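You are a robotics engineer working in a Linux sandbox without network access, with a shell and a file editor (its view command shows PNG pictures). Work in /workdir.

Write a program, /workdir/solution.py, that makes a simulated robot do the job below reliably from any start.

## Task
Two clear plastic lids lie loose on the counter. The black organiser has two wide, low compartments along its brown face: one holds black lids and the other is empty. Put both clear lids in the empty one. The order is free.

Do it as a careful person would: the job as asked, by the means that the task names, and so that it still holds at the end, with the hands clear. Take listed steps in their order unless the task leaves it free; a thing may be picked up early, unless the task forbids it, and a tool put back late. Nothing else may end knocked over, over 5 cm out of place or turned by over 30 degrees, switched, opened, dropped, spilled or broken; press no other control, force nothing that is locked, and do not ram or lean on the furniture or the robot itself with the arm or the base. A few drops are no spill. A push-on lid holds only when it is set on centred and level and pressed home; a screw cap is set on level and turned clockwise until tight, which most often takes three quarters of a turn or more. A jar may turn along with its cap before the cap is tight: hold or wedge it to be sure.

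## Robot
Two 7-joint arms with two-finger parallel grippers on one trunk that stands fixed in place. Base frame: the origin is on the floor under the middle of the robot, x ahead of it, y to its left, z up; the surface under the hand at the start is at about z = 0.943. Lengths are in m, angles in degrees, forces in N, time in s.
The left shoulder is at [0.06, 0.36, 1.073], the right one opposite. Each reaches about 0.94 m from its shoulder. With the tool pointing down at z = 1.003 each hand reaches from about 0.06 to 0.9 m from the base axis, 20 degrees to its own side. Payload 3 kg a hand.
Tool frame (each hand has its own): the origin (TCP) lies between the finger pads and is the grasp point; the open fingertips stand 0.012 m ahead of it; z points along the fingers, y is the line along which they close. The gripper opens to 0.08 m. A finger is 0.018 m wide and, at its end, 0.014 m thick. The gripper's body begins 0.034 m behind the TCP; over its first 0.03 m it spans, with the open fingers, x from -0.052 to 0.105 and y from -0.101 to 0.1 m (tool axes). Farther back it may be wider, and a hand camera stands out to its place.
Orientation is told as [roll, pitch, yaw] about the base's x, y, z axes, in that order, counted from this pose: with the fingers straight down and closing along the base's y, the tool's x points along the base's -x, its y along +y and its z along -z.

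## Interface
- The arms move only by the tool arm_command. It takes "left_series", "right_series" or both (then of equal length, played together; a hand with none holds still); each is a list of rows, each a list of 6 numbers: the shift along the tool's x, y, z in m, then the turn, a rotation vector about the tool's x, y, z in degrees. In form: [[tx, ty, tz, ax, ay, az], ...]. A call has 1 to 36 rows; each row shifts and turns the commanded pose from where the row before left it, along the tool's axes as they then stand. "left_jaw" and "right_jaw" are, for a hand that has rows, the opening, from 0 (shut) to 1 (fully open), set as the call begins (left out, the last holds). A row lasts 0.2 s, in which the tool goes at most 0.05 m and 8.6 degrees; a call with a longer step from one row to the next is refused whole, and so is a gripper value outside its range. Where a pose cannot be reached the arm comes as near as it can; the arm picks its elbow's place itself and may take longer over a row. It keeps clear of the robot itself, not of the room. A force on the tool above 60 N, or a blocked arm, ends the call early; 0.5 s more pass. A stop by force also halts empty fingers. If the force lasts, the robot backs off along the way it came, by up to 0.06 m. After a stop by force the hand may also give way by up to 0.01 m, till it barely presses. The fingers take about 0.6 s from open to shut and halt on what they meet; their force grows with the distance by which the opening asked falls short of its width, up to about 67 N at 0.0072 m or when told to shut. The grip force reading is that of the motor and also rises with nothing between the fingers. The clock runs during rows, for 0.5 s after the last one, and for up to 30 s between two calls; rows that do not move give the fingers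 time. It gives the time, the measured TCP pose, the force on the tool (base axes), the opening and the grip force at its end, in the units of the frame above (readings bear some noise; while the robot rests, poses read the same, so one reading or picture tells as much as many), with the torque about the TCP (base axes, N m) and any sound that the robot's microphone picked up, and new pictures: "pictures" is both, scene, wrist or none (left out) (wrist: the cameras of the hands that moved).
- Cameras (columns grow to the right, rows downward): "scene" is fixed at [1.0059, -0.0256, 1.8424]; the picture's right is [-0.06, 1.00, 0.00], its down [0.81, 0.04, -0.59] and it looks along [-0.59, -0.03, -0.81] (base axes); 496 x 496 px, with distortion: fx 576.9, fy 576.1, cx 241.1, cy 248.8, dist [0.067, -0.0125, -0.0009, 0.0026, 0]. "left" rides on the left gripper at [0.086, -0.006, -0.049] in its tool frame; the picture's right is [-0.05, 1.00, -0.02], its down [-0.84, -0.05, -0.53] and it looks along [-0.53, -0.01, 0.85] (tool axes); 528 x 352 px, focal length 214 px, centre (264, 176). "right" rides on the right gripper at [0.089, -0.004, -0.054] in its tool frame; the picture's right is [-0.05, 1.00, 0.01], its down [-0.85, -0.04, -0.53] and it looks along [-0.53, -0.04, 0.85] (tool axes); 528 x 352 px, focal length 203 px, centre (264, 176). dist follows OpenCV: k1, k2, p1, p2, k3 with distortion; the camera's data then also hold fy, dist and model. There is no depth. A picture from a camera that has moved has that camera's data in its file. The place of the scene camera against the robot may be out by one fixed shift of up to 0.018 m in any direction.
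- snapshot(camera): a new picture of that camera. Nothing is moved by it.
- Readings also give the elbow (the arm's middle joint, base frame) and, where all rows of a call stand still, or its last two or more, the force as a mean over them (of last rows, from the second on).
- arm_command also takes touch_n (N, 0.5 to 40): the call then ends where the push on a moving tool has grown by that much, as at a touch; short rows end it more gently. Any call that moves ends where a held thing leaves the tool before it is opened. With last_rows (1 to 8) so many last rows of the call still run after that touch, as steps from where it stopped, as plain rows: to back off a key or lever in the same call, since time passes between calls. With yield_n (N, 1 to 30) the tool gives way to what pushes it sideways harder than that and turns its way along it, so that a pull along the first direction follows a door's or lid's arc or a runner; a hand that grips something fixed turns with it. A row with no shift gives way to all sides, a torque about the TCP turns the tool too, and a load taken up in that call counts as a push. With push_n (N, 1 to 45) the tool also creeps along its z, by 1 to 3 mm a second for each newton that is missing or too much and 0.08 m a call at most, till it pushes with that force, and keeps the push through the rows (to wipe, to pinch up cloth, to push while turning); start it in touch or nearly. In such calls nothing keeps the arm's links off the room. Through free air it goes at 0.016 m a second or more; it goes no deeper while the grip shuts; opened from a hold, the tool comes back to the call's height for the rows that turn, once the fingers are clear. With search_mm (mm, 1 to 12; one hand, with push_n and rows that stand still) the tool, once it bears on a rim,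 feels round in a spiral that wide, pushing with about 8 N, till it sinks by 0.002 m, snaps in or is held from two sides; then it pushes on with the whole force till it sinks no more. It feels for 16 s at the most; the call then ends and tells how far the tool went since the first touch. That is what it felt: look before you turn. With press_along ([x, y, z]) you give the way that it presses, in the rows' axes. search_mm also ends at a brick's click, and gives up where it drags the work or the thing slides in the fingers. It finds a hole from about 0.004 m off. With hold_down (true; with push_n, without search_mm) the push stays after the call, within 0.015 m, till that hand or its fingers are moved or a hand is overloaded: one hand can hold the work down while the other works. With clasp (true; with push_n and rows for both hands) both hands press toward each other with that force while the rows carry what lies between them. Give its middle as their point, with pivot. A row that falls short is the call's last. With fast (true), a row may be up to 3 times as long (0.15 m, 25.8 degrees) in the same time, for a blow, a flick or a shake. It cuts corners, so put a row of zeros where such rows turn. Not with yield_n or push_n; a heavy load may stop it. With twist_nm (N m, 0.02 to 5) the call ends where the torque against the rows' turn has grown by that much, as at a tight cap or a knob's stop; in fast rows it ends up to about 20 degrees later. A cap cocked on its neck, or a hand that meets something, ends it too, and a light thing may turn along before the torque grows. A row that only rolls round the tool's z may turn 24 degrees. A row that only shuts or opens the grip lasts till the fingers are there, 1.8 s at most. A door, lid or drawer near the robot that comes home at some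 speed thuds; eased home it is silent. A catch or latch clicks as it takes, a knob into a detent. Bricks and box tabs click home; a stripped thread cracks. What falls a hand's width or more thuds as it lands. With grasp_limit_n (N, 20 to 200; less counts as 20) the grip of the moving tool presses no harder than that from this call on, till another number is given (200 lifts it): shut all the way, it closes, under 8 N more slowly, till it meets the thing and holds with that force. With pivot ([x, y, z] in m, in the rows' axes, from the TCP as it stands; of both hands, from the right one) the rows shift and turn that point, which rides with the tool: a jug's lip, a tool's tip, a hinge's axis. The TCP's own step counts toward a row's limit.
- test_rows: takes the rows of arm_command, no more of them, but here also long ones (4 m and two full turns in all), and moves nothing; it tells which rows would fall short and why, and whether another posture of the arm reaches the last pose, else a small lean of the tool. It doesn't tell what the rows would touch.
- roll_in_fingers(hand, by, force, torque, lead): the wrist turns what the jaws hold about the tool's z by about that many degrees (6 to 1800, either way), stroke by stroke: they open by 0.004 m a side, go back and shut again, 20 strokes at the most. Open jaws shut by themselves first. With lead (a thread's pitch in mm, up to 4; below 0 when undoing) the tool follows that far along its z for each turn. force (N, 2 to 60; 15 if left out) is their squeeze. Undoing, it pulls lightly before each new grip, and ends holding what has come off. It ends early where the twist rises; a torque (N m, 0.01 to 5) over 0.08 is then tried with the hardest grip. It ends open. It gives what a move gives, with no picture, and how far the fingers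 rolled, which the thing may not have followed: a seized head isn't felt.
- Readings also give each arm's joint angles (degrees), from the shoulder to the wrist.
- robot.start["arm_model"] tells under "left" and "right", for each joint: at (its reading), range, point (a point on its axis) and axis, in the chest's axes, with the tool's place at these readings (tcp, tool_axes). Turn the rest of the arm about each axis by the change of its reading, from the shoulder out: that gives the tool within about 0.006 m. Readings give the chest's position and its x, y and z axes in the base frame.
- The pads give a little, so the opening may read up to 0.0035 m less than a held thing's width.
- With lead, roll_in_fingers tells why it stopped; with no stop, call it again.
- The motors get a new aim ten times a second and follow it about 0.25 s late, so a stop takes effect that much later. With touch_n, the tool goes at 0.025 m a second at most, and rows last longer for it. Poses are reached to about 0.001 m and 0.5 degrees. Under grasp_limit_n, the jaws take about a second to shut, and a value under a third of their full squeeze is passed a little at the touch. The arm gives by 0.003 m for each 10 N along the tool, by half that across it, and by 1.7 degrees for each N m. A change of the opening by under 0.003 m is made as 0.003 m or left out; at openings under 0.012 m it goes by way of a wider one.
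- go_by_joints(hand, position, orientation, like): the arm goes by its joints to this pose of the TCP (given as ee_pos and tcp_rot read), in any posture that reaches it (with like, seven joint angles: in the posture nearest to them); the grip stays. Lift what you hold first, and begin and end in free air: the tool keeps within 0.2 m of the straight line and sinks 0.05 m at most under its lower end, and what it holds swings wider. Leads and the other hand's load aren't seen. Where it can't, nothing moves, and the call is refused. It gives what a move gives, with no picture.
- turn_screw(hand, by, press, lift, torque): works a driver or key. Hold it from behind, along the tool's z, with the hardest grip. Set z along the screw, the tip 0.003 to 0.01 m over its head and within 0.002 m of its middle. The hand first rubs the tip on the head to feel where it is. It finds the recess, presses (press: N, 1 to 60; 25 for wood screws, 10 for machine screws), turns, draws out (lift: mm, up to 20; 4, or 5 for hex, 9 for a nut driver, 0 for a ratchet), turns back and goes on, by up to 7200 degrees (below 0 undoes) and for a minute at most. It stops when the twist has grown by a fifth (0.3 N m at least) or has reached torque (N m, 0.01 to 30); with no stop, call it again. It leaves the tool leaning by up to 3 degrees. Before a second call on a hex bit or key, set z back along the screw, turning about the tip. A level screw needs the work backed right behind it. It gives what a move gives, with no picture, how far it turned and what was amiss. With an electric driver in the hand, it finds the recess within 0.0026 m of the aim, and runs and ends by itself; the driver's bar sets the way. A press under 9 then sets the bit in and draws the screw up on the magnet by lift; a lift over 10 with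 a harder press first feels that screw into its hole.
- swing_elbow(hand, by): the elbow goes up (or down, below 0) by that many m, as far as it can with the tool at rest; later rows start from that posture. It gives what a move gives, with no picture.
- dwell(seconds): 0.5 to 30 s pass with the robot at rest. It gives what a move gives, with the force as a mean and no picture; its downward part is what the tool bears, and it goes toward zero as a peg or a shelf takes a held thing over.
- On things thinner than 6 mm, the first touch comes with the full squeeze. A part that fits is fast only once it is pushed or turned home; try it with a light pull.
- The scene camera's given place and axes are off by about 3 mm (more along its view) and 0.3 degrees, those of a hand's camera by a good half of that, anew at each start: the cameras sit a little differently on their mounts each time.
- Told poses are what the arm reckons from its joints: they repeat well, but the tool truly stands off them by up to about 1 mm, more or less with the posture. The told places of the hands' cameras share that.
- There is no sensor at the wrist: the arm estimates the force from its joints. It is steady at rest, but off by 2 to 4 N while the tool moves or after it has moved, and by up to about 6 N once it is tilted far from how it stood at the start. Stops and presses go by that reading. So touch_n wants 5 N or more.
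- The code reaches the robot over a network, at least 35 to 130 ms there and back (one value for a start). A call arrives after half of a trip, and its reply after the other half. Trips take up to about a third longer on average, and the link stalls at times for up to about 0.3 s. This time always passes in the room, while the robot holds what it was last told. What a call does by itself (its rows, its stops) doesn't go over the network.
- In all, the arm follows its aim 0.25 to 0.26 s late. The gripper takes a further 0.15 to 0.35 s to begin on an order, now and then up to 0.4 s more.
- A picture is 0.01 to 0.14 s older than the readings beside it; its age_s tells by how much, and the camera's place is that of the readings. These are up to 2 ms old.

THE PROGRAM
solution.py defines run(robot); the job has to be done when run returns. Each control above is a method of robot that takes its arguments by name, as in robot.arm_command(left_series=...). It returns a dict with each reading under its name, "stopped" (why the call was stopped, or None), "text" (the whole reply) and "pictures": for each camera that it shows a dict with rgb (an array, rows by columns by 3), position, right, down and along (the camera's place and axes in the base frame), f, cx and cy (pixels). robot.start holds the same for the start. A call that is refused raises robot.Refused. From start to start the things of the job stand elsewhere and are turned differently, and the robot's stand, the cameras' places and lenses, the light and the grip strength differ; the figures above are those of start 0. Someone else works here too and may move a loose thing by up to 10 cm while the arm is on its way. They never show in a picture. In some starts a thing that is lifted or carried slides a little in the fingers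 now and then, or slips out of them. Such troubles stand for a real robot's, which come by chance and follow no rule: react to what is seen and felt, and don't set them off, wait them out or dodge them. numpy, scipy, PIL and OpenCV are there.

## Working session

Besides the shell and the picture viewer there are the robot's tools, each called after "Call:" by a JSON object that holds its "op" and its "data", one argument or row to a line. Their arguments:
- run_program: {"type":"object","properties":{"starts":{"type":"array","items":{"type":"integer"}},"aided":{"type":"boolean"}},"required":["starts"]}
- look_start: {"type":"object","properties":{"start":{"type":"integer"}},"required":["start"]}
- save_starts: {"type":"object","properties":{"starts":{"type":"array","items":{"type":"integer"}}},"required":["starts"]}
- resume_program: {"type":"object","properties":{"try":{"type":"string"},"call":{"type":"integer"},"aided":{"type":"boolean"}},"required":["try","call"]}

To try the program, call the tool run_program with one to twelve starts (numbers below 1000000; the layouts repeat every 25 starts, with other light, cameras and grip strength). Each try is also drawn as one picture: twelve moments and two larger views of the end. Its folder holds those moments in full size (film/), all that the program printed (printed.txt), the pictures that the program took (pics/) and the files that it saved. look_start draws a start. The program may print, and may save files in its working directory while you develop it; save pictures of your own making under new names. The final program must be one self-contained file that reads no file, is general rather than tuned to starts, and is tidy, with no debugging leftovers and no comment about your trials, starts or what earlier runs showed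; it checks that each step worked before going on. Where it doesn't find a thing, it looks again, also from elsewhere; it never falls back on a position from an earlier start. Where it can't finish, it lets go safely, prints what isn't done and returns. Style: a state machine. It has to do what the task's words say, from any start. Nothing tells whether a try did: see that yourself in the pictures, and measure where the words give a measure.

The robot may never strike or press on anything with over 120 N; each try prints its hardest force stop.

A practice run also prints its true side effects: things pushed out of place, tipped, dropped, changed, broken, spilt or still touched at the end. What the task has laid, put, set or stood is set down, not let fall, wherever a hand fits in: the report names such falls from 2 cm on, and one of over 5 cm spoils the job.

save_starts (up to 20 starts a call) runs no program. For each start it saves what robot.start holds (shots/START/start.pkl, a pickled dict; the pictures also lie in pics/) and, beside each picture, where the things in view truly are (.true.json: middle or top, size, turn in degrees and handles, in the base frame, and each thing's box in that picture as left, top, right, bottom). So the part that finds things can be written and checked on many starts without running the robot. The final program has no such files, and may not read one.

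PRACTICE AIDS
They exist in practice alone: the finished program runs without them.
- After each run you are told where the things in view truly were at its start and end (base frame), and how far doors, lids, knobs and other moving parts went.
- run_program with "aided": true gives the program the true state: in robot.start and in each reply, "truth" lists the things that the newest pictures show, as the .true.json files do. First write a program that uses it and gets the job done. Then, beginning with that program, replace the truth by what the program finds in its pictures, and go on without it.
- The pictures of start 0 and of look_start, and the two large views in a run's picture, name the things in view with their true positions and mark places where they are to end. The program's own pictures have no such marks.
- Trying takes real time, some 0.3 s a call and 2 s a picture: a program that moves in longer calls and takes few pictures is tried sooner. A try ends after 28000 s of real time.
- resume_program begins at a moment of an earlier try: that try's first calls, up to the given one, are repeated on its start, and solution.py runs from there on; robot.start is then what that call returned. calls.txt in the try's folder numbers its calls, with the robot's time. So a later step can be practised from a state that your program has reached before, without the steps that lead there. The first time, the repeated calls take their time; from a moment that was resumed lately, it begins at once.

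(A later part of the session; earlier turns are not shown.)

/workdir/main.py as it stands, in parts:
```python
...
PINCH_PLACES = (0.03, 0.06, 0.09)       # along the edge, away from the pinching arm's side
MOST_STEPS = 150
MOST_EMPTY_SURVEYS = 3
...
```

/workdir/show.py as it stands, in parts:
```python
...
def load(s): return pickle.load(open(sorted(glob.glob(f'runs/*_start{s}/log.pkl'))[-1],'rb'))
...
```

```bash
cd /workdir && sed -n 800,1180p main.py
```

```text
        if Rotation.from_matrix(arm.axes.T @ axes).magnitude() > np.radians(125):
            self.park(arm)
            arm.swing(arm.position, axes, UPRIGHT_POSTURE)

    def hands_for(self, place):
        """Both hands, the better placed one first."""
        return sorted(SIDE, key=lambda hand: -SIDE[hand] * place[1] - 0.2 * (hand == self.arm.hand and place[0] < 0.6))

    def free_spot(self):
        """A bare place on the counter, near the robot."""
        spots = self.edge.world(grid(np.arange(0.05, 0.2, 0.02), np.arange(-0.24, 0.25, 0.02), [0]))
        room = [np.full(len(spots), 0.15), organiser_gap(self.organiser, spots), self.counter.clutter_gap(spots)]
        room += [apart(spots, guess) for guess in self.guesses]
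        return spots[(np.min(room, 0) - 0.1 * apart(spots, self.edge.origin)).argmax()]

    def bay(self, u, h):
        """A point on the empty compartment's middle line."""
        return self.organiser.world([u, self.empty_side * BAY_OFFSET, h])

    def standing_pose(self, hand, slope, floor, least_depth=0.0):
        """The least strained tool pose at which a held lid stands just inside the compartment's front wall."""
        depth = max(WALL + 0.006 + (FACE_HEIGHT - floor - 0.002) / np.tan(np.radians(slope)), least_depth)
        options = []
        for skew in range(-21, 22, 3):
            axes = pinch_axes(hand, self.organiser.yaw + skew, slope)
            u, _, h = self.organiser.local(self.bay(depth, floor + 0.002) - axes @ held_foot(hand))
            excess = max(stretch(hand, self.bay(u, h), axes) - LONGEST_STRETCH, 0)
            options.append(Placing(self.bay(u, h), axes, self.organiser.yaw + skew, abs(skew) + 3000 * excess))
        return min(options, key=lambda option: option.strain)

    def placing(self):
        """The standing pose for the held lid: on the compartment's floor, or on the lid that lies there."""
        if self.pile is None:
            return self.standing_pose(self.arm.hand, STEEP, WALL)
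        depth = np.clip(self.organiser.local(self.pile)[0] - 0.012, 0.058, 0.066)
        return self.standing_pose(self.arm.hand, SHALLOW, WALL + LID_HEIGHT, depth)

    def placing_hands(self):
        """The hands that reach into the compartment best."""
        strain = {hand: self.standing_pose(hand, STEEP, WALL).strain for hand in SIDE}
        return [hand for hand in SIDE if strain[hand] <= min(strain.values())]

    def overhanging(self):
        """A lid that lies ready at the edge and the hand to take it, or None."""
        for lid, hand in itertools.product(self.lids, self.placing_hands()):
            inset, along, _ = self.edge.local(lid.place)
            if inset < EDGE_INSET + 0.0045 and PINCH_PLACES[0] - 0.02 < -SIDE[hand] * along < PINCH_PLACES[-1] + 0.02:
                return lid, hand
        return None

    def forget(self, lid):
        self.lids = [other for other in self.lids if other is not lid]

    def look_again(self, lid, guess):
        """Drops a lid's known place and looks for it around a guess."""
        self.forget(lid)
        self.guesses.insert(0, guess)
        return self.locate

    def still_there(self, lid, span):
        """Whether the newest picture shows the lid; a doubt that a closer look has cleared is not raised again."""
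        seen = fit_lid([self.arm.view()], lid.place, span, [lid.upturned])
        if seen.score > LID_STILL_THERE and apart(seen.place, lid.place) < 0.005:
            return True
        cleared = self.doubted is not None and apart(self.doubted, lid.place) < 0.003
        self.doubted = lid.place
        return cleared

    def holding(self):
        if self.arm.width < HELD_WIDTH[0]:
            self.way_back = None
        return self.way_back is not None

    def check_hold(self):
        if not self.holding():
            raise Interrupted("the lid is no longer in the fingers")

    def sight_organiser(self):
        """The organiser as the newest picture shows it, or None."""
        views = [self.arm.view()]
        return refit_organiser(views, self.organiser) or find_organiser(views, self.edge.origin[2])

    def displaced(self, organiser):
        """Whether the compartment of this organiser lies well away from its known place."""
        return apart(organiser.world([0, self.empty_side * BAY_OFFSET, 0]), self.bay(0, 0)) > 0.02

    # ------------------------------------------------------------ states

    def survey(self):
        """Looks over the counter with both hands' cameras, from other places each time."""
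        if self.empty_surveys >= MOST_EMPTY_SURVEYS:
            return None
        shift = np.array(SURVEY_SHIFTS[self.empty_surveys])
        self.empty_surveys += 1
        replies = []
        for x, y, pitch in SURVEY_POSES:
            poses = {hand: (shift + [x, y * side, SURVEY_HEIGHT], turn("y", pitch) @ DOWN)
                     for hand, side in SIDE.items()}
            rows = {hand + "_series": arm.rows([poses[hand]]) for hand, arm in self.arms.items()}
            count = max(map(len, rows.values())) + 1
            replies.append(self.robot.arm_command(
                pictures="wrist", **{name: part + [[0.0] * 6] * (count - len(part)) for name, part in rows.items()}))
            for hand, arm in self.arms.items():
                arm.arrive(replies[-1], *poses[hand])
        for hand, arm in self.arms.items():
            arm.parked = True
            if not self.measured:
                arm.shift = camera_shift([View(reply, hand, np.zeros(3)) for reply in replies])
        views = [View(reply, hand, arm.shift) for reply in replies for hand, arm in self.arms.items()]
        if self.measured:
            organiser = find_organiser(views[:2], self.edge.origin[2])
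        else:
            organiser = find_organiser(views[:2], ROUGH_COUNTER_Z, 0.024)
        if organiser is None:
            return self.survey
        self.organiser = organiser
        if not self.measured:
            self.empty_side = find_empty_side(views[:2], organiser)
            self.edge = find_edge(views[2:4], organiser.origin[2])
            if self.edge is None or self.empty_side is None:
                return self.survey
        self.counter = CounterMap(views, self.edge, organiser)
        self.lids, self.guesses = [], list(self.counter.candidates)
        self.counter.note_lids(self.guesses[:LID_COUNT - self.stowed])
        return self.locate if self.measured else self.measure

    def measure(self):
        """Confirms the counter's height and its edge by light touches."""
        arm, seen, spot = self.arm, self.edge, self.free_spot()
        axes = seen.axes @ DOWN
        arm.follow(self.route(arm, spot + 0.045 * UP, axes), opening=0)
        touched = arm.feel(spot - 0.005 * UP)
        height = arm.position[2] - FINGERTIP
        if not touched or abs(height - spot[2]) > 0.011:
            raise Interrupted("the counter is not at the height where it was seen")
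        touches = []
        for side in (1, -1):
            along = max(side * np.array([0.09, 0.05, 0.14]),
                        key=lambda v: min([0.09] + [apart(seen.world([0, v, 0]), lid) for lid in self.guesses]))
            outside = np.append(seen.world([-0.03, along, 0])[:2], height - 0.002)
            arm.follow([(arm.position + 0.05 * UP, axes), (outside + 0.045 * UP, axes)])
            if arm.feel(outside) or not arm.feel(outside + 0.04 * seen.ahead):
                raise Interrupted("the counter's edge was not felt where it was seen")
            touches.append(arm.position + FINGER_HALF_WIDTH * seen.ahead)
            arm.move(outside, axes)
        arm.move(arm.position + 0.05 * UP)
        if max(abs(seen.local(touch)[0]) for touch in touches) > 0.009:
            raise Interrupted("the counter's edge was not felt where it was seen")
        line = touches[0] - touches[1]
        self.edge = Frame([*np.mean(touches, 0)[:2], height], np.degrees(np.arctan2(-line[0], line[1])))
        self.organiser.origin[2] = height
        self.guesses = [np.append(guess[:2], height) for guess in self.guesses]
        self.measured = True
        return self.locate

    def locate(self):
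        """Looks at likely places from close by until every lid that is still out is known."""
        wanted = LID_COUNT - self.stowed
        if len(self.lids) >= wanted or not self.guesses:
            return self.choose if self.lids else self.survey
        guess = self.guesses.pop(0)
        if any(apart(guess, place) < 0.05 for place in self.places):
            return self.locate
        arm, axes = self.use(self.hands_for(guess)[0]), self.edge.axes @ DOWN
        self.unwind(arm, axes)
        inset, along, _ = self.edge.local(guess)
        for back, aside in ((0.045, 0), (0, 0.05)):
            position = self.edge.world([max(inset - back, 0.03), along + aside * arm.side, 0.14])
            while stretch(arm.hand, position, axes) > LONGEST_STRETCH - 0.01 and position[0] > 0.3:
                position[0] -= 0.01
            arm.attempt(self.route(arm, position, axes), opening=FULL_OPENING, look=True)
            if arm.reply["stopped"]:
                raise Interrupted(arm.reply["stopped"])
            found = [lid for lid in find_lids_near(arm.view(), guess, 0.22)
                     if organiser_gap(self.organiser, lid.place) > 0.02]
            fresh = [lid for lid in found if all(apart(lid.place, place) > 0.07 for place in self.places)]
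            if fresh and apart(fresh[0].place, guess) > 0.05:
                self.guesses.insert(0, fresh[0].place)
                break
            if fresh:
                self.lids.append(fresh[0])
                self.empty_surveys = 0
                break
        return self.locate

    def choose(self):
        return self.pinch if self.overhanging() else self.slide

    def slide(self):
        """Pushes a lid one stretch of its way to the edge."""
        goals = [(self.edge.world([EDGE_INSET, -SIDE[hand] * along, 0]), PINCH_PLACES[-1] - along)
                 for hand in self.placing_hands() for along in PINCH_PLACES]
        planner = SlidePlanner(self.counter, self.edge, self.organiser, self.empty_side, goals, self.barred)
        slide = planner.first_slide(self.places)
        if slide is None:
            print("There is no free way to slide a lid to the edge.")
            return None
        for hand in filter(slide.within_reach, self.hands_for(slide.start)):
            arm = self.use(hand)
            self.unwind(arm, slide.axes)
            approach = self.route(arm, slide.first + 0.06 * UP, slide.axes)
            if arm.can_follow(approach + [(slide.first, slide.axes), (slide.last, slide.axes)]):
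                break
        else:
            self.barred.append(slide)
            return self.slide
        lid = min(self.lids, key=lambda lid: apart(lid.place, slide.start))
        arm.follow(approach, opening=slide.stance.opening, rest=3, look=True)
        if not self.still_there(lid, 0.01):
            return self.look_again(lid, lid.place)
        arm.move(slide.first + 0.025 * UP, step=0.012)
        lowered = arm.attempt([(slide.first, slide.axes)], step=0.005, touch_n=TOUCH_N, look=slide.stance is CRADLE)
        if not lowered or slide.stance is CRADLE and not self.still_there(lid, 0.005):
            return self.look_again(lid, lid.place)
        if slide.length > 0.04:
            arm.move(slide.last - 0.02 * slide.way, step=0.011)
        arm.follow([(slide.last, slide.axes)] * 2 + [(slide.last - 0.008 * slide.way, slide.axes)], step=0.004)
        self.doubted = None
        return self.look_again(lid, slide.end)

    def pinch(self):
        """Takes the overhanging part of a lid by its faces and lifts it a little."""
        lid, hand = self.overhanging()
        arm, level = self.use(hand), pinch_axes(hand, self.edge.yaw, 0)
        inset, along, _ = self.edge.local(lid.place)
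        arm.move(np.maximum(arm.position, [-9, -9, lid.place[2] + 0.24]), opening=PINCH_OPENING)
        arm.swing(self.edge.world([-0.04, along, 0.22]), level, LEVEL_POSTURE)
        arm.move(self.edge.world([-0.005, along, 0.11]), pinch_axes(hand, self.edge.yaw, 50), look=True)
        if not self.still_there(lid, 0.008):
            self.park(arm)
            return self.look_again(lid, lid.place)
        arm.move(self.edge.world([-0.065, along, 0.085]), level)
        height = LID_HEIGHT - PINCH_HEIGHT if lid.upturned else PINCH_HEIGHT
        roll = arm.roll_over() if lid.upturned else 0
        axes = level @ turn("z", roll)
        inside = self.edge.world([min(inset - PINCH_RADIUS, -FINGERTIP - 0.002), along, height])
        arm.move(self.edge.world([-0.065, along, height]), axes, step=0.02)
        arm.move(inside, axes, step=0.005, touch_n=TOUCH_N)
        arm.grip(0, rest=14, grasp_limit_n=20)
        lifted = HELD_WIDTH[0] < arm.width and arm.attempt([(inside + 0.008 * UP, axes)], step=0.004, rest=2)
        if not (lifted and HELD_WIDTH[0] < arm.width < HELD_WIDTH[1]):
            arm.attempt([(inside, axes)], step=0.004)
            arm.grip(PINCH_OPENING, grasp_limit_n=200)
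            raise Interrupted("the lid was not pinched properly")
        self.forget(lid)
        self.way_back = [(self.edge.world([0.07, along, 0.1]), pinch_axes(hand, self.edge.yaw, 45)),
                         (self.edge.world([0.012, along, 0.04]), level),
                         (self.edge.world([EDGE_INSET - PINCH_RADIUS, along, PINCH_HEIGHT + 0.008]), level),
                         (self.edge.world([EDGE_INSET - PINCH_RADIUS, along, PINCH_HEIGHT]), level)]
        if roll:
            arm.move(self.edge.world([0.005, along, 0.075]), axes, step=0.008)
            arm.roll_over([-roll])
        return self.lift

    def lift(self):
        """Brings the lid in low over the counter and bends the wrist well down."""
        arm = self.arm
        arm.follow(self.way_back[1::-1], step=0.008)
        self.check_hold()
        arm.move(arm.position + 0.012 * UP, pinch_axes(arm.hand, self.edge.yaw, CARRYING))
        return self.carry

    def carry(self):
        """Takes the lid to the front of the compartment and measures the organiser from there."""
        arm = self.arm
        arm.move(self.bay(-0.1, 0.115), pinch_axes(arm.hand, self.placing().yaw, CARRYING), step=0.018, look=True)
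        self.check_hold()
        organiser = self.sight_organiser()
        if organiser is None:
            raise Interrupted("the organiser is not where it was seen")
        displaced, self.organiser = self.displaced(organiser), organiser
        return self.carry if displaced else self.stand

    def stand(self):
        """Stands the lid in the compartment, leaning on the front wall, and lets go."""
        arm, self.nudges = self.arm, 0
        position, axes, _, _ = self.placing()
        above = position + 0.045 * UP - 0.025 * self.organiser.ahead
        way_in = [(self.bay(-0.07, 0.15), arm.axes), (above + 0.02 * UP - 0.015 * self.organiser.ahead, axes)]
        arm.follow(way_in + [(above, axes)], step=0.012, look=True)
        if not self.holding():
            return self.inspect
        organiser = self.sight_organiser()
        if organiser is not None and self.displaced(organiser):
            arm.follow(way_in[::-1], step=0.012)
            self.organiser = organiser
            return self.carry
        arm.attempt([(position, axes)], step=0.005, touch_n=TOUCH_N)
        if not self.holding():
            return self.inspect
        if np.linalg.norm(arm.position - position) > 0.012:
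            raise Interrupted("the lid did not go down into the compartment")
        arm.grip(0.068, grasp_limit_n=200)
        self.way_back = None
        self.leaning = 0.02, self.empty_side * BAY_OFFSET, STEEP if self.pile is None else SHALLOW
        arm.attempt([(position - 0.045 * axes[:, 2], axes)], step=0.008)
        return self.flatten

    def stroke(self):
        """(u, v, h, slope) of the shut fingers on the way that lets the leaning lid slide down."""
        middle = self.empty_side * BAY_OFFSET
        u, v, slope = self.leaning
        if abs(v - middle) > 0.02:      # on a side wall: sweep it inward over the wall's top
            outer = (v - middle) * self.empty_side > 0
            beyond, h = middle + np.sign(v - middle) * 0.087, FACE_HEIGHT + 0.017 + (0.57 if outer else 0.3) * u
            return [(u, beyond, 0.15, 70), (u, beyond, h, 70), (u, v, h, 70), (u - 0.02, v, 0.15, 70)]
        if slope > SHALLOW:             # steep: push it down along itself with the fingertips
            first = [(-0.026, 0.098, STEEP), (-0.008, 0.061, STEEP)]
        else:                           # shallow: carry its rim through the notch on the fingers' back
            first = [(-0.05, 0.095, STEEP), (-0.05, 0.06, 62), (-0.022, 0.06, 62), (0, 0.065, 62),
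                     (-0.028, 0.065, STEEP), (-0.02, 0.061, STEEP)]
        return [(u, middle, h, slope) for u, h, slope in first + [(0.025, 0.061, STEEP), (-0.005, 0.09, STEEP)]]

    def flatten(self):
        """Eases the leaning lid down with the shut fingers."""
        arm, yaw, poses = self.arm, self.placing().yaw, []
        self.nudges += 1
        for *place, slope in self.stroke():
            position = self.organiser.world(place)
            while slope > FLATTEST and stretch(arm.hand, position, pinch_axes(arm.hand, yaw, slope)) > LONGEST_STRETCH:
                slope -= 1
            poses.append((position, pinch_axes(arm.hand, yaw, slope)))
        arm.attempt(poses[:1], step=0.02, opening=0, rest=4)
        if not arm.attempt(poses[1:], step=0.003, touch_n=2 * TOUCH_N):
            arm.attempt(poses[-1:], step=0.008)
        return self.inspect

    def inspect(self):
        """Looks whether one more lid lies in the compartment, and has it pushed again if it still leans."""
        arm = self.arm
        arm.attempt([(self.bay(-0.03, 0.17), pinch_axes(arm.hand, self.placing().yaw, STEEP))], step=0.015)
        arm.attempt([(arm.position, arm.axes)], opening=FULL_OPENING, rest=4, look=True, grasp_limit_n=200)
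        view = arm.view()
        self.leaning = find_leaning(view, self.organiser, self.empty_side)
        if self.leaning and self.nudges < MOST_NUDGES:
            return self.flatten
        lid = fit_lid([view], self.bay(0.076, WALL), 0.03, layer="bright_lines")
        overlaps = np.linspace(lid.place, self.bay(0.05, WALL), 4, endpoint=False)
        thickness = max(haze(view, place, self.bay(0.125, 0.07)) for place in overlaps)
        if lid.score > LID_SEEN and thickness > 1.2 * self.pile_haze and not self.leaning:
            self.pile, self.pile_haze = lid.place, thickness
            self.stowed, self.setbacks = self.stowed + 1, 0
        self.park(arm)
        return None if self.stowed == LID_COUNT else self.locate

    def recover(self):
        """Frees the hand and starts afresh from a survey."""
        self.setbacks += 1
        if self.setbacks > MOST_SETBACKS:
            return None
        self.let_go()
        return self.survey

    def let_go(self):
        """Lays a held lid back where it was taken, draws the hand back and parks it."""
        arm = self.arm
        if self.holding():
            if organiser_gap(self.organiser, arm.position) < 0.06:
                arm.attempt([(arm.position + 0.04 * UP - 0.02 * self.organiser.ahead, arm.axes),
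                             (self.bay(-0.09, 0.15), arm.axes)], step=0.008)
            arm.attempt(self.way_back[:-1], step=0.008)
            arm.attempt(self.way_back[-1:], step=0.004, touch_n=TOUCH_N)
            arm.attempt([(arm.position, arm.axes)], opening=PINCH_OPENING, rest=4, grasp_limit_n=200)
            self.way_back = None
        if self.edge is not None and not arm.parked:
            arm.attempt([(arm.position - 0.055 * arm.axes[:, 2], arm.axes)], step=0.008)
            self.park(arm)

    def finish(self):
        try:
            self.let_go()
        except (Interrupted, self.robot.Refused) as trouble:
            print(f"The {self.arm.hand} hand could not be parked: {trouble}")
        if self.stowed == LID_COUNT:
            print("Done: both clear lids lie in the compartment that was empty.")
        else:
            print(f"Not done: {LID_COUNT - self.stowed} of {LID_COUNT} clear lids not seen lying in the compartment.")


def run(robot):
    Job(robot).run()
```

```bash
cd /workdir && cat dev.txt; cat tr.sh; cat ed.py; cat runs/039_start53003/pics/102_left.json; ls
```

```text
# ---- development wrapper
import pickle, time
np.set_printoptions(suppress=True, precision=4, linewidth=200)
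def run(robot):
    out=open('trace.txt','w');import builtins
    def print(*a): builtins.print(*a,file=out,flush=True)
    log=[];cur={'state':'start','truth':robot.start.get('truth',[])}
    class Rec:
        start=robot.start;Refused=robot.Refused
        def __getattr__(s,n):
            def f(**k):
                r=getattr(robot,n)(**k);cur['n']=cur.get('n',0)+1
                if n=='test_rows':
                    if 'short' in r['text']: print('   test',r['text'][:200])
                    return r
                if r.get('pictures'): cur['truth']=r.get('truth',[])
                log.append((cur['state'],dict(r,call=cur['n'],shift={h:a.shift for h,a in job.arms.items()},org=job.organiser and (job.organiser.origin,job.organiser.yaw),edge=job.edge and (job.edge.origin,job.edge.yaw))))
                odd=[(a,r[a]) for a in r if a not in robot.start and 'mean force' not in a and 'joints allow' not in a and 'so far' not in a and not(cur['state']=='measure' and 'stopped' in a)]
                if odd: print('   call',cur['n'],str(odd)[:260])
                return r
            return f
    job=Job(Rec());G=globals()
    def tl(): return [t for t in cur['truth'] if t['name']=='clear lid']
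    def wrap(name):
        f=getattr(job,name)
        def g():
            cur['state']=name;cur['fits']='';t0=time.time();n=cur.get('n',0)
            try: return f()
            finally:
                if cur.get('n',0)>n:
                    a=job.arm;s=''
                    if name=='survey' and job.counter: s=[p[:2].round(2).tolist() for p in job.counter.candidates]
                    elif name=='locate': s=[(job.edge.local(l.place)[:2].round(4).tolist(),'UP'*l.upturned,round(l.score,2),round(float(min([apart(l.place,np.array(t['centre'])) for t in tl()]+[9])),4)) for l in job.lids[-1:]]
                    elif name=='carry': s=[((a.axes.T@(t['centre']-a.position)).round(3).tolist(),t['tilt']) for t in tl() if np.linalg.norm(t['centre']-a.position)<.07]
                    elif name=='inspect': s=[(job.organiser.local(np.array(t['centre'])).round(3).tolist(),t['tilt']) for t in tl()]
                    print(n,name,a.hand[0],a.width if name in('pinch','carry','flatten') else '',s,cur['fits'])
        g.__name__=name;setattr(job,name,g)
    for n in STATES: wrap(n)
    f0=fit_lid
    def fl(v,g,span,*a,**k):
        l=f0(v,g,span,*a,**k)
        if cur['state']!='locate': cur['fits']+=f' fit {l.score:.2f}'+'UP'*l.upturned+str(((l.place-g)[:2]*1e3).round().astype(int))
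        return l
    keep={n:G[n] for n in('haze','find_leaning')}
    def note(n):
        def g(*a):
            x=keep[n](*a);cur['fits']+=f' {n[-4:]} {np.round(x,3)}' if x is not None else '';return x
        G[n]=g
    for n in keep: note(n)
    G['fit_lid']=fl;p0=SlidePlanner.first_slide
    def fs(s,l):
        t0=time.time();r=p0(s,l)
        if r: cur['fits']+=f'{"" if r.stance is CRADLE else tuple(r.stance)[:3]} {round(r.heading)} {r.length:.3f}'
        return r
    SlidePlanner.first_slide=fs
    try: job.run()
    finally: G.update(keep);G['fit_lid']=f0;SlidePlanner.first_slide=p0;pickle.dump(log,open('log.pkl','wb'))
STATES='survey measure locate slide pinch lift carry stand flatten inspect recover'.split()
#!/bin/bash
for s in "$@"; do f=$(ls -d runs/*_start$s | tail -1); echo "== $s: $(grep -c slide $f/trace.txt) slides, $(grep -c survey $f/trace.txt) surveys"; grep -E "inspect|call|carry|recover" $f/trace.txt | sed 's/, /,/g' | cut -c1-210; done
s=open('main.py').read()
def rep(a,b,n=1):
    global s
    assert s.count(a)==n,(s.count(a),a)
    s=s.replace(a,b)
def between(a,b,new):
    global s
    i=s.index(a);j=s.index(b,i)
    s=s[:i]+new+s[j:]
def save():
    open('main.py','w').write(s);open('solution.py','w').write(s+open('dev.txt').read());compile(s,'m','exec')
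{"position": [0.3272, -0.1011, 1.0759], "right": [-0.2605, 0.9655, 0.003], "down": [0.7715, 0.2064, 0.6019], "along": [0.5804, 0.1591, -0.7987], "f": 242.5, "cx": 264.0, "cy": 176.0, "age_s": 0.082}NOTES.md
aided1.py
cal.pkl
cam.py
collect1.py
dev.txt
drop.txt
ds.py
e.py
ed.py
exp_head.txt
g.py
job.txt
kin.py
lib0.py
m2.py
m3.py
m4.py
m5.py
main.py
main_v1.py
maps.pkl
mkexp.py
mont.py
ovl.py
pics
prof.py
q.py
runs
shots
show.py
solution.py
start0
t1.py
t10.py
t11.py
t12.py
t2.py
t3.py
t4.py
t5.py
t6.py
t7.py
t8.py
t9.py
tail.txt
tr.sh
v
vis0.py
```

```bash
cd /workdir && python3 -c "
import json,glob,cv2,numpy as np
fs=sorted(glob.glob('runs/039_start53003/pics/*.json'))
for f in fs[12:62]:
    d=json.load(open(f));print(f[-15:],d['position'],d['along'],d['right'])
names=['073','078','081','085','087','089','093','095','098','100','102','105']
ims=[cv2.putText(cv2.imread(f'runs/039_start53003/pics/{n}_left.png'),n,(5,20),0,.7,(0,0,255),2) for n in names]
m=np.vstack([np.hstack(ims[i:i+3]) for i in range(0,12,3)])
cv2.imwrite('v/a.jpg',cv2.resize(m,None,fx=.94,fy=.94))
"
```

```text
/028_right.json [0.6192, -0.0899, 1.0175] [0.5737, -0.0385, -0.8181] [-0.0286, 0.9973, -0.067]
/033_right.json [0.3346, -0.0908, 1.1421] [0.5716, -0.0379, -0.8197] [-0.0231, 0.9978, -0.0622]
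/035_right.json [0.4395, -0.0922, 1.0774] [0.5764, -0.0153, -0.817] [-0.0658, 0.9957, -0.065]
/038_right.json [0.4401, -0.0914, 1.017] [0.5764, -0.0155, -0.8171] [-0.0661, 0.9957, -0.0655]
/042_right.json [0.2787, -0.0965, 1.1423] [0.5719, -0.0371, -0.8195] [-0.0239, 0.9978, -0.0619]
s/049_left.json [0.297, -0.0005, 1.0967] [0.4694, -0.5988, -0.6489] [0.7577, -0.1042, 0.6443]
s/060_left.json [0.664, 0.253, 1.1086] [0.4052, -0.5435, -0.7351] [0.8829, 0.0241, 0.4688]
s/062_left.json [0.7446, 0.2571, 1.1075] [0.5389, -0.5228, -0.6604] [0.7794, 0.0122, 0.6264]
s/073_left.json [0.7229, 0.2527, 1.1568] [0.5394, -0.5229, -0.66] [0.7764, 0.0056, 0.6301]
s/078_left.json [0.5742, 0.0868, 1.0765] [0.4664, 0.379, -0.7992] [-0.6289, 0.7775, 0.0018]
s/081_left.json [0.5739, 0.0864, 1.0159] [0.4665, 0.3791, -0.7992] [-0.6285, 0.7779, 0.002]
s/085_left.json [0.3314, -0.0212, 1.1416] [0.6009, -0.0619, -0.7969] [0.107, 0.9942, 0.0035]
s/087_left.json [0.4464, -0.0328, 1.0767] [0.5407, 0.2615, -0.7995] [-0.4283, 0.9036, 0.0058]
s/089_left.json [0.4462, -0.0332, 1.0163] [0.5454, 0.2566, -0.7979] [-0.4278, 0.9039, -0.0017]
s/093_left.json [0.2796, -0.0927, 1.1413] [0.5985, -0.0602, -0.7989] [0.1044, 0.9945, 0.0033]
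s/095_left.json [0.327, -0.102, 1.076] [0.5734, 0.1819, -0.7989] [-0.2982, 0.9545, 0.0034]
s/098_left.json [0.3272, -0.1022, 1.0164] [0.5718, 0.1868, -0.7989] [-0.3064, 0.9519, 0.0032]
s/100_left.json [0.2801, -0.0926, 1.1409] [0.5988, -0.0632, -0.7984] [0.1079, 0.9941, 0.0023]
s/102_left.json [0.3272, -0.1011, 1.0759] [0.5804, 0.1591, -0.7987] [-0.2605, 0.9655, 0.003]
s/105_left.json [0.327, -0.1016, 1.0165] [0.5804, 0.1589, -0.7987] [-0.2601, 0.9656, 0.0031]
s/107_left.json [0.2793, -0.0911, 1.1409] [0.6012, -0.0669, -0.7963] [0.1094, 0.994, -0.0009]
s/111_left.json [0.297, 0.0014, 1.0972] [0.4688, -0.5979, -0.6502] [0.7599, -0.1024, 0.642]
s/114_left.json [0.2799, -0.0891, 1.1398] [0.5957, -0.0632, -0.8008] [0.1104, 0.9939, 0.0037]
s/117_left.json [0.3278, -0.1021, 1.0758] [0.5668, 0.2027, -0.7985] [-0.3295, 0.9442, 0.0058]
s/119_left.json [0.3285, -0.1027, 1.0158] [0.5666, 0.2025, -0.7987] [-0.3294, 0.9441, 0.0057]
s/121_left.json [0.2794, -0.0925, 1.141] [0.5998, -0.0628, -0.7977] [0.1083, 0.9942, 0.0031]
s/125_left.json [0.2978, 0.0019, 1.0965] [0.4673, -0.5999, -0.6494] [0.7596, -0.1035, 0.6422]
s/128_left.json [0.28, -0.0899, 1.1408] [0.6005, -0.0597, -0.7974] [0.1044, 0.9945, 0.0041]
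s/131_left.json [0.3275, -0.102, 1.0758] [0.5745, 0.1835, -0.7976] [-0.3011, 0.9536, 0.0026]
s/133_left.json [0.3275, -0.1017, 1.0162] [0.5743, 0.1829, -0.7979] [-0.3008, 0.9537, 0.0021]
s/135_left.json [0.2796, -0.0926, 1.1413] [0.5989, -0.0595, -0.7986] [0.1043, 0.9945, 0.0041]
s/137_left.json [0.3274, -0.1019, 1.0758] [0.5722, 0.1844, -0.7991] [-0.3032, 0.9529, 0.0027]
s/140_left.json [0.3273, -0.1021, 1.0163] [0.5721, 0.1846, -0.7991] [-0.3031, 0.953, 0.0031]
s/142_left.json [0.28, -0.0928, 1.1411] [0.6008, -0.062, -0.797] [0.1025, 0.9948, -0.0002]
s/144_left.json [0.3272, -0.1019, 1.0763] [0.5739, 0.1844, -0.7979] [-0.3073, 0.9516, -0.001]
s/146_left.json [0.3276, -0.1018, 1.0159] [0.5736, 0.1843, -0.7981] [-0.3071, 0.9517, -0.0009]
s/149_left.json [0.2799, -0.0932, 1.1416] [0.5967, -0.0605, -0.8002] [0.1079, 0.9942, 0.0053]
s/151_left.json [0.327, -0.1022, 1.0767] [0.5707, 0.1847, -0.8001] [-0.3016, 0.9534, 0.0049]
s/153_left.json [0.3274, -0.1018, 1.0163] [0.5743, 0.1801, -0.7985] [-0.3018, 0.9534, -0.002]
s/155_left.json [0.2797, -0.0928, 1.1414] [0.5991, -0.0606, -0.7984] [0.1008, 0.9949, 0.0002]
s/159_left.json [0.2979, 0.002, 1.0964] [0.4665, -0.6006, -0.6494] [0.7593, -0.1047, 0.6422]
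s/162_left.json [0.2792, -0.0901, 1.1412] [0.5974, -0.061, -0.7997] [0.1042, 0.9946, 0.0019]
s/165_left.json [0.3272, -0.1009, 1.0762] [0.5744, 0.1713, -0.8004] [-0.284, 0.9588, 0.0014]
s/167_left.json [0.3274, -0.1014, 1.0163] [0.5746, 0.1712, -0.8004] [-0.2834, 0.959, 0.0016]
s/169_left.json [0.2803, -0.0921, 1.1415] [0.5998, -0.0634, -0.7977] [0.1068, 0.9942, 0.0014]
s/171_left.json [0.3278, -0.1027, 1.0764] [0.5644, 0.21, -0.7984] [-0.3477, 0.9376, 0.0007]
s/173_left.json [0.3283, -0.1029, 1.0158] [0.5644, 0.21, -0.7984] [-0.3477, 0.9376, 0.0008]
s/176_left.json [0.2796, -0.0929, 1.1409] [0.5988, -0.0622, -0.7985] [0.1083, 0.9941, 0.0038]
s/178_left.json [0.3276, -0.1018, 1.0769] [0.5756, 0.1753, -0.7987] [-0.287, 0.9579, 0.0034]
s/180_left.json [0.3274, -0.1018, 1.0159] [0.5753, 0.1755, -0.7989] [-0.287, 0.9579, 0.0037]
```

View /workdir/v/a.jpg

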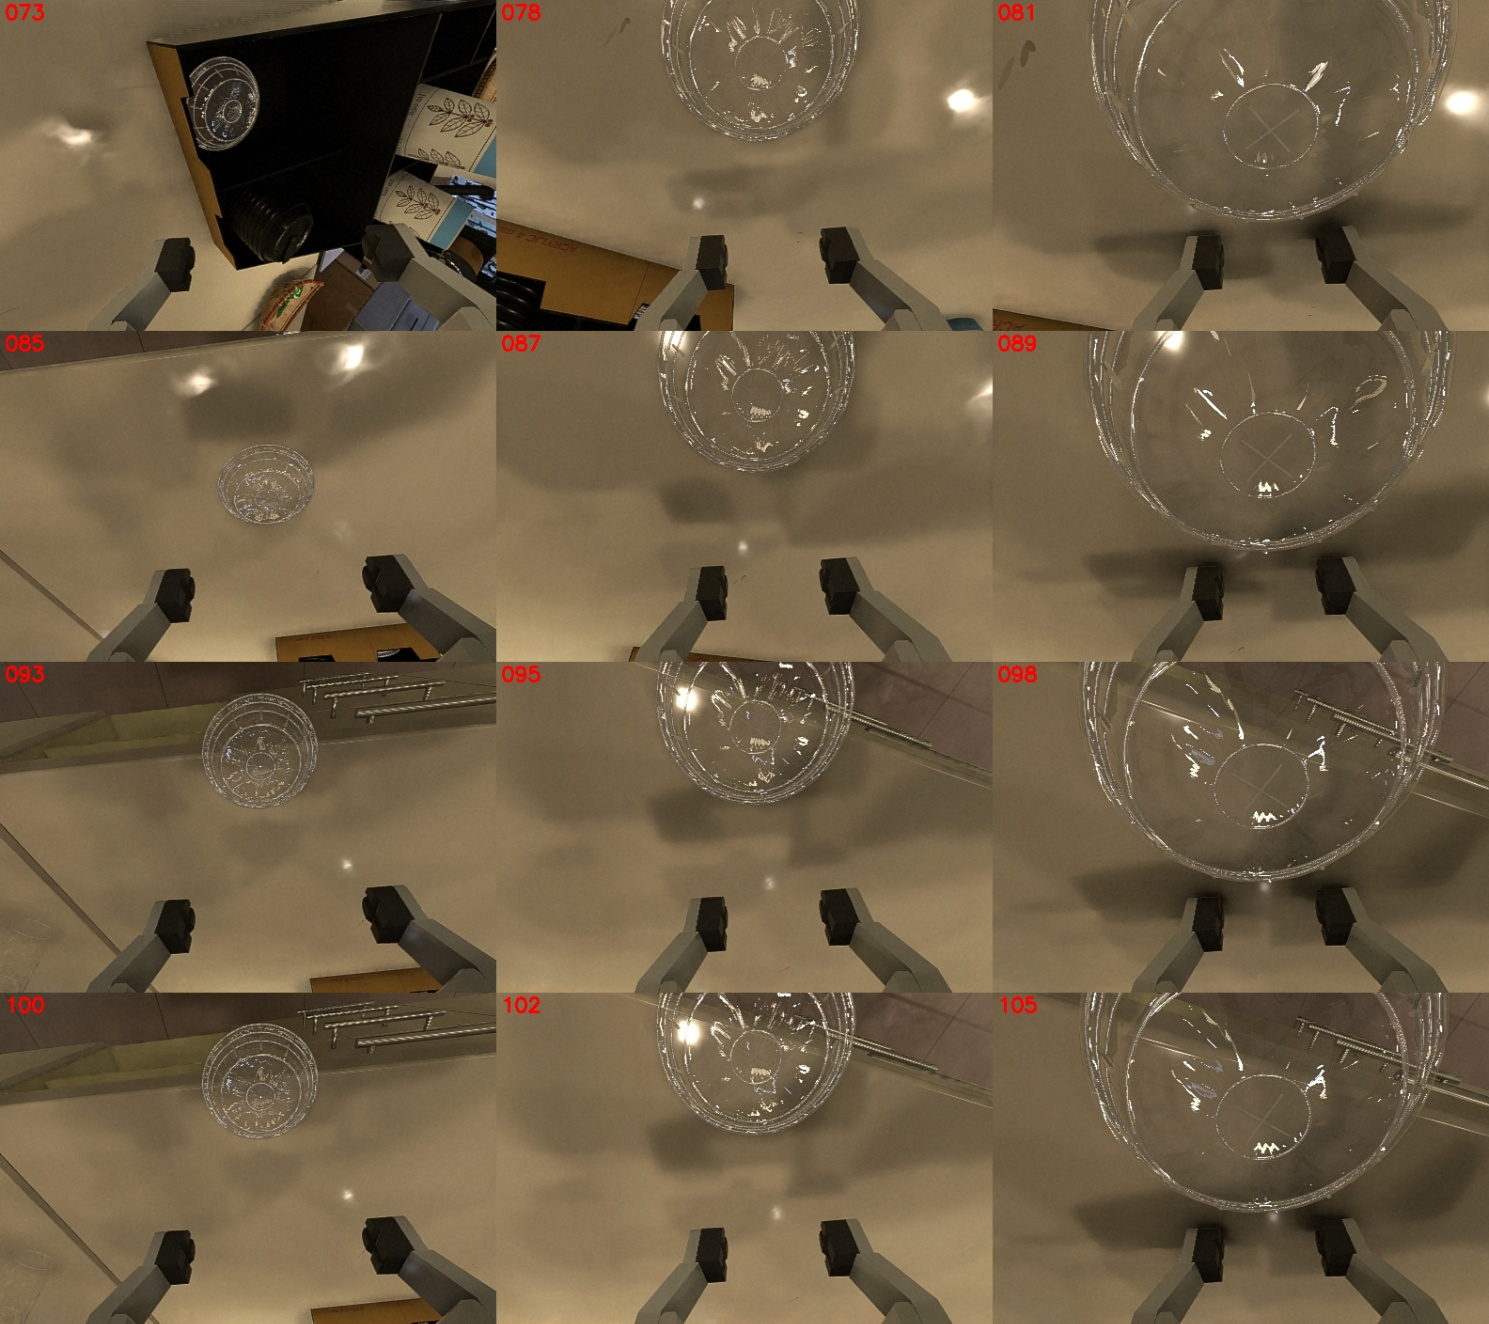

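```bash
cd /workdir && cat main.py dev.txt > solution.py && sed -i 's/^MOST_STEPS = 150/MOST_STEPS = 50/' solution.py
```

```text
(no output)
```

Call:
{"op": "run_program", "data": {
  "starts": [53003],
  "aided": true
}}

```text
start 53003: the program ran to its end; ended at 183 s after 89 calls; force stops 0; side effects: none; picture: runs/041_start53003/film.png
truly, at the start (base frame, m): clear lid middle [0.648, -0.084, 0.957], turned 88.0 degrees; organiser front left bay top [0.87, 0.189, 0.951], turned -81.0 degrees; clear lid middle [0.588, 0.107, 0.957], turned -29.0 degrees
truly, at the end (base frame, m): clear lid middle [0.349, -0.09, 0.957], turned 79.0 degrees; clear lid middle [0.588, 0.107, 0.957], turned -29.0 degrees; clear plastic cup middle [0.479, -0.617, 1.0], turned -63.0 degrees; clear plastic cup middle [0.586, -0.467, 1.0], turned -43.0 degrees; lid middle [0.671, -0.747, 1.157], turned -90.0 degrees
truly, parts that move: top counter chest drawer slides from 0 (shut) to 475 (open) mm: 0 at the start, 0 to 0 on the way, 0 at the end; second counter chest drawer slides from 0 (shut) to 475 (open) mm: 0 at the start, 0 to 0 on the way, 0 at the end
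Not done: 2 of 2 clear lids not seen lying in the compartment.
```

```bash
cd /workdir && cat runs/041_start53003/trace.txt | cut -c1-200; python3 -c "
import pickle,numpy as np
L=pickle.load(open('runs/041_start53003/log.pkl','rb'))
print(L[-1][1]['shift'],L[-1][1]['edge'])
"; cat cam.py | head -60
```

```text
0 survey l  [[0.59, 0.11], [0.65, -0.08]]  fit 0.51[2 2] fit 0.48[ 3 -2] fit 0.06[-6  9] fit 0.05UP[-9  7]
3 measure l   
14 locate l  [([0.2547, 0.1084], '', 0.68, 0.0055)] 
15 locate r  [([0.3103, -0.0847], '', 0.61, 0.001)] 
18 slide r    0 0.180 fit 0.05[-6 -3]
20 locate r  [([0.2547, 0.1084], '', 0.68, 0.0055)] 
21 locate r  [([0.2405, -0.112], '', 0.55, 0.0013)] 
22 slide r    -12 0.108 fit 0.61[0 0] fit 0.36[0 1]
28 locate r  [([0.136, -0.0903], '', 0.68, 0.0008)] 
29 slide r    0 0.126 fit 0.58[0 0] fit 0.38[-1  0]
35 locate r  [([0.0123, -0.0898], '', 0.69, 0.002)] 
36 pinch l 0.0795   fit 0.71[ 2 -5]
43 locate l  [([0.0158, -0.087], '', 0.76, 0.0064)] 
44 slide l    28 0.006 fit 0.53[-2  2] fit 0.33[-2  1]
49 locate l  [([0.0148, -0.088], '', 0.76, 0.005)] 
50 slide l    23 0.005 fit 0.56[-1  2] fit 0.35[-2  1]
55 locate l  [([0.0153, -0.0878], '', 0.75, 0.0056)] 
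56 slide l    23 0.006 fit 0.55[-2  1] fit 0.43[-2  1]
61 locate l  [([0.0148, -0.088], '', 0.72, 0.005)] 
62 slide l    23 0.005 fit 0.55[-1  2] fit 0.34[-2  1]
67 locate l  [([0.0148, -0.0875], '', 0.74, 0.0052)] 
68 slide l    28 0.005 fit 0.55[-2  2] fit 0.37[-2  1]
73 locate l  [([0.0153, -0.0878], '', 0.76, 0.0056)] 
74 slide l    23 0.006 fit 0.55[-2  2] fit 0.37[-2  1]
79 locate l  [([0.015, -0.0878], '', 0.77, 0.0053)] 
80 slide l    24 0.005 fit 0.59[-2  1] fit 0.37[-2  1]
85 locate l  [([0.015, -0.0878], '', 0.75, 0.0053)] 
{'left': array([-0.001925,  0.0021  ,  0.002625]), 'right': array([ 0.000175,  0.002275, -0.00175 ])} (array([3.385e-01, 2.500e-04, 9.479e-01]), np.float64(0.12725304898174025))
import numpy as np,json,cv2
def load(p):
    c=json.load(open(p+'.json'));c={k:(np.array(v) if isinstance(v,list) else v) for k,v in c.items()}
    c['rgb']=cv2.imread(p+'.png')[:,:,::-1].copy();return c
def axes(c): return np.array([c['right'],c['down'],c['along']])
def proj(c,P):
    q=(np.asarray(P)-c['position'])@axes(c).T
    x=q[...,0]/q[...,2];y=q[...,1]/q[...,2]
    if 'dist' in c:
        k1,k2,p1,p2,k3=c['dist'];r=x*x+y*y;k=1+k1*r+k2*r*r+k3*r**3
        x,y=x*k+2*p1*x*y+p2*(r+2*x*x),y*k+p1*(r+2*y*y)+2*p2*x*y
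    return np.stack([c['f']*x+c['cx'],c.get('fy',c['f'])*y+c['cy']],-1)
def ray(c,u,v):
    if 'dist' in c:
        K=np.array([[c['f'],0,c['cx']],[0,c['fy'],c['cy']],[0,0,1]])
        x,y=cv2.undistortPoints(np.array([[[u,v]]],float),K,np.array(c['dist'],float))[0,0]
    else: x,y=(u-c['cx'])/c['f'],(v-c['cy'])/c['f']
    d=np.array([x,y,1])@axes(c);return d/np.linalg.norm(d)
def tri(obs):
    A=np.zeros((3,3));b=np.zeros(3)
    for c,u,v in obs:
        d=ray(c,u,v);M=np.eye(3)-np.outer(d,d);A+=M;b+=M@c['position']
    P=np.linalg.solve(A,b)
    return P,[np.round(proj(c,P)-[u,v],1) for c,u,v in obs]
def hit(c,u,v,p0,n):
    d=ray(c,u,v);return c['position']+d*((np.array(p0)-c['position'])@n)/(d@n)
def truth(s):
    th={}
    for c in ['scene','left','right']:
        for t in json.load(open(f'shots/{s}/pics/000_{c}.true.json'))['things']: th[(t['name'],tuple(t.get('centre',t.get('top'))))]=t
    th=list(th.values())
    return [t for t in th if 'bay' in t['name']][0],[t for t in th if t['name']=='clear lid']
def ortho(c,z,x0,x1,y0,y1,res):
    X,Y=np.meshgrid(np.arange(x1,x0,-res),np.arange(y1,y0,-res),indexing='ij')
    P=np.stack([X,Y,X*0+z],-1);q=(proj(c,P)-.5).astype(np.float32)
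    q[((P-c['position'])@c['along'])<.02]=-9
    return cv2.remap(c['rgb'],q[...,0],q[...,1],cv2.INTER_LINEAR)
```

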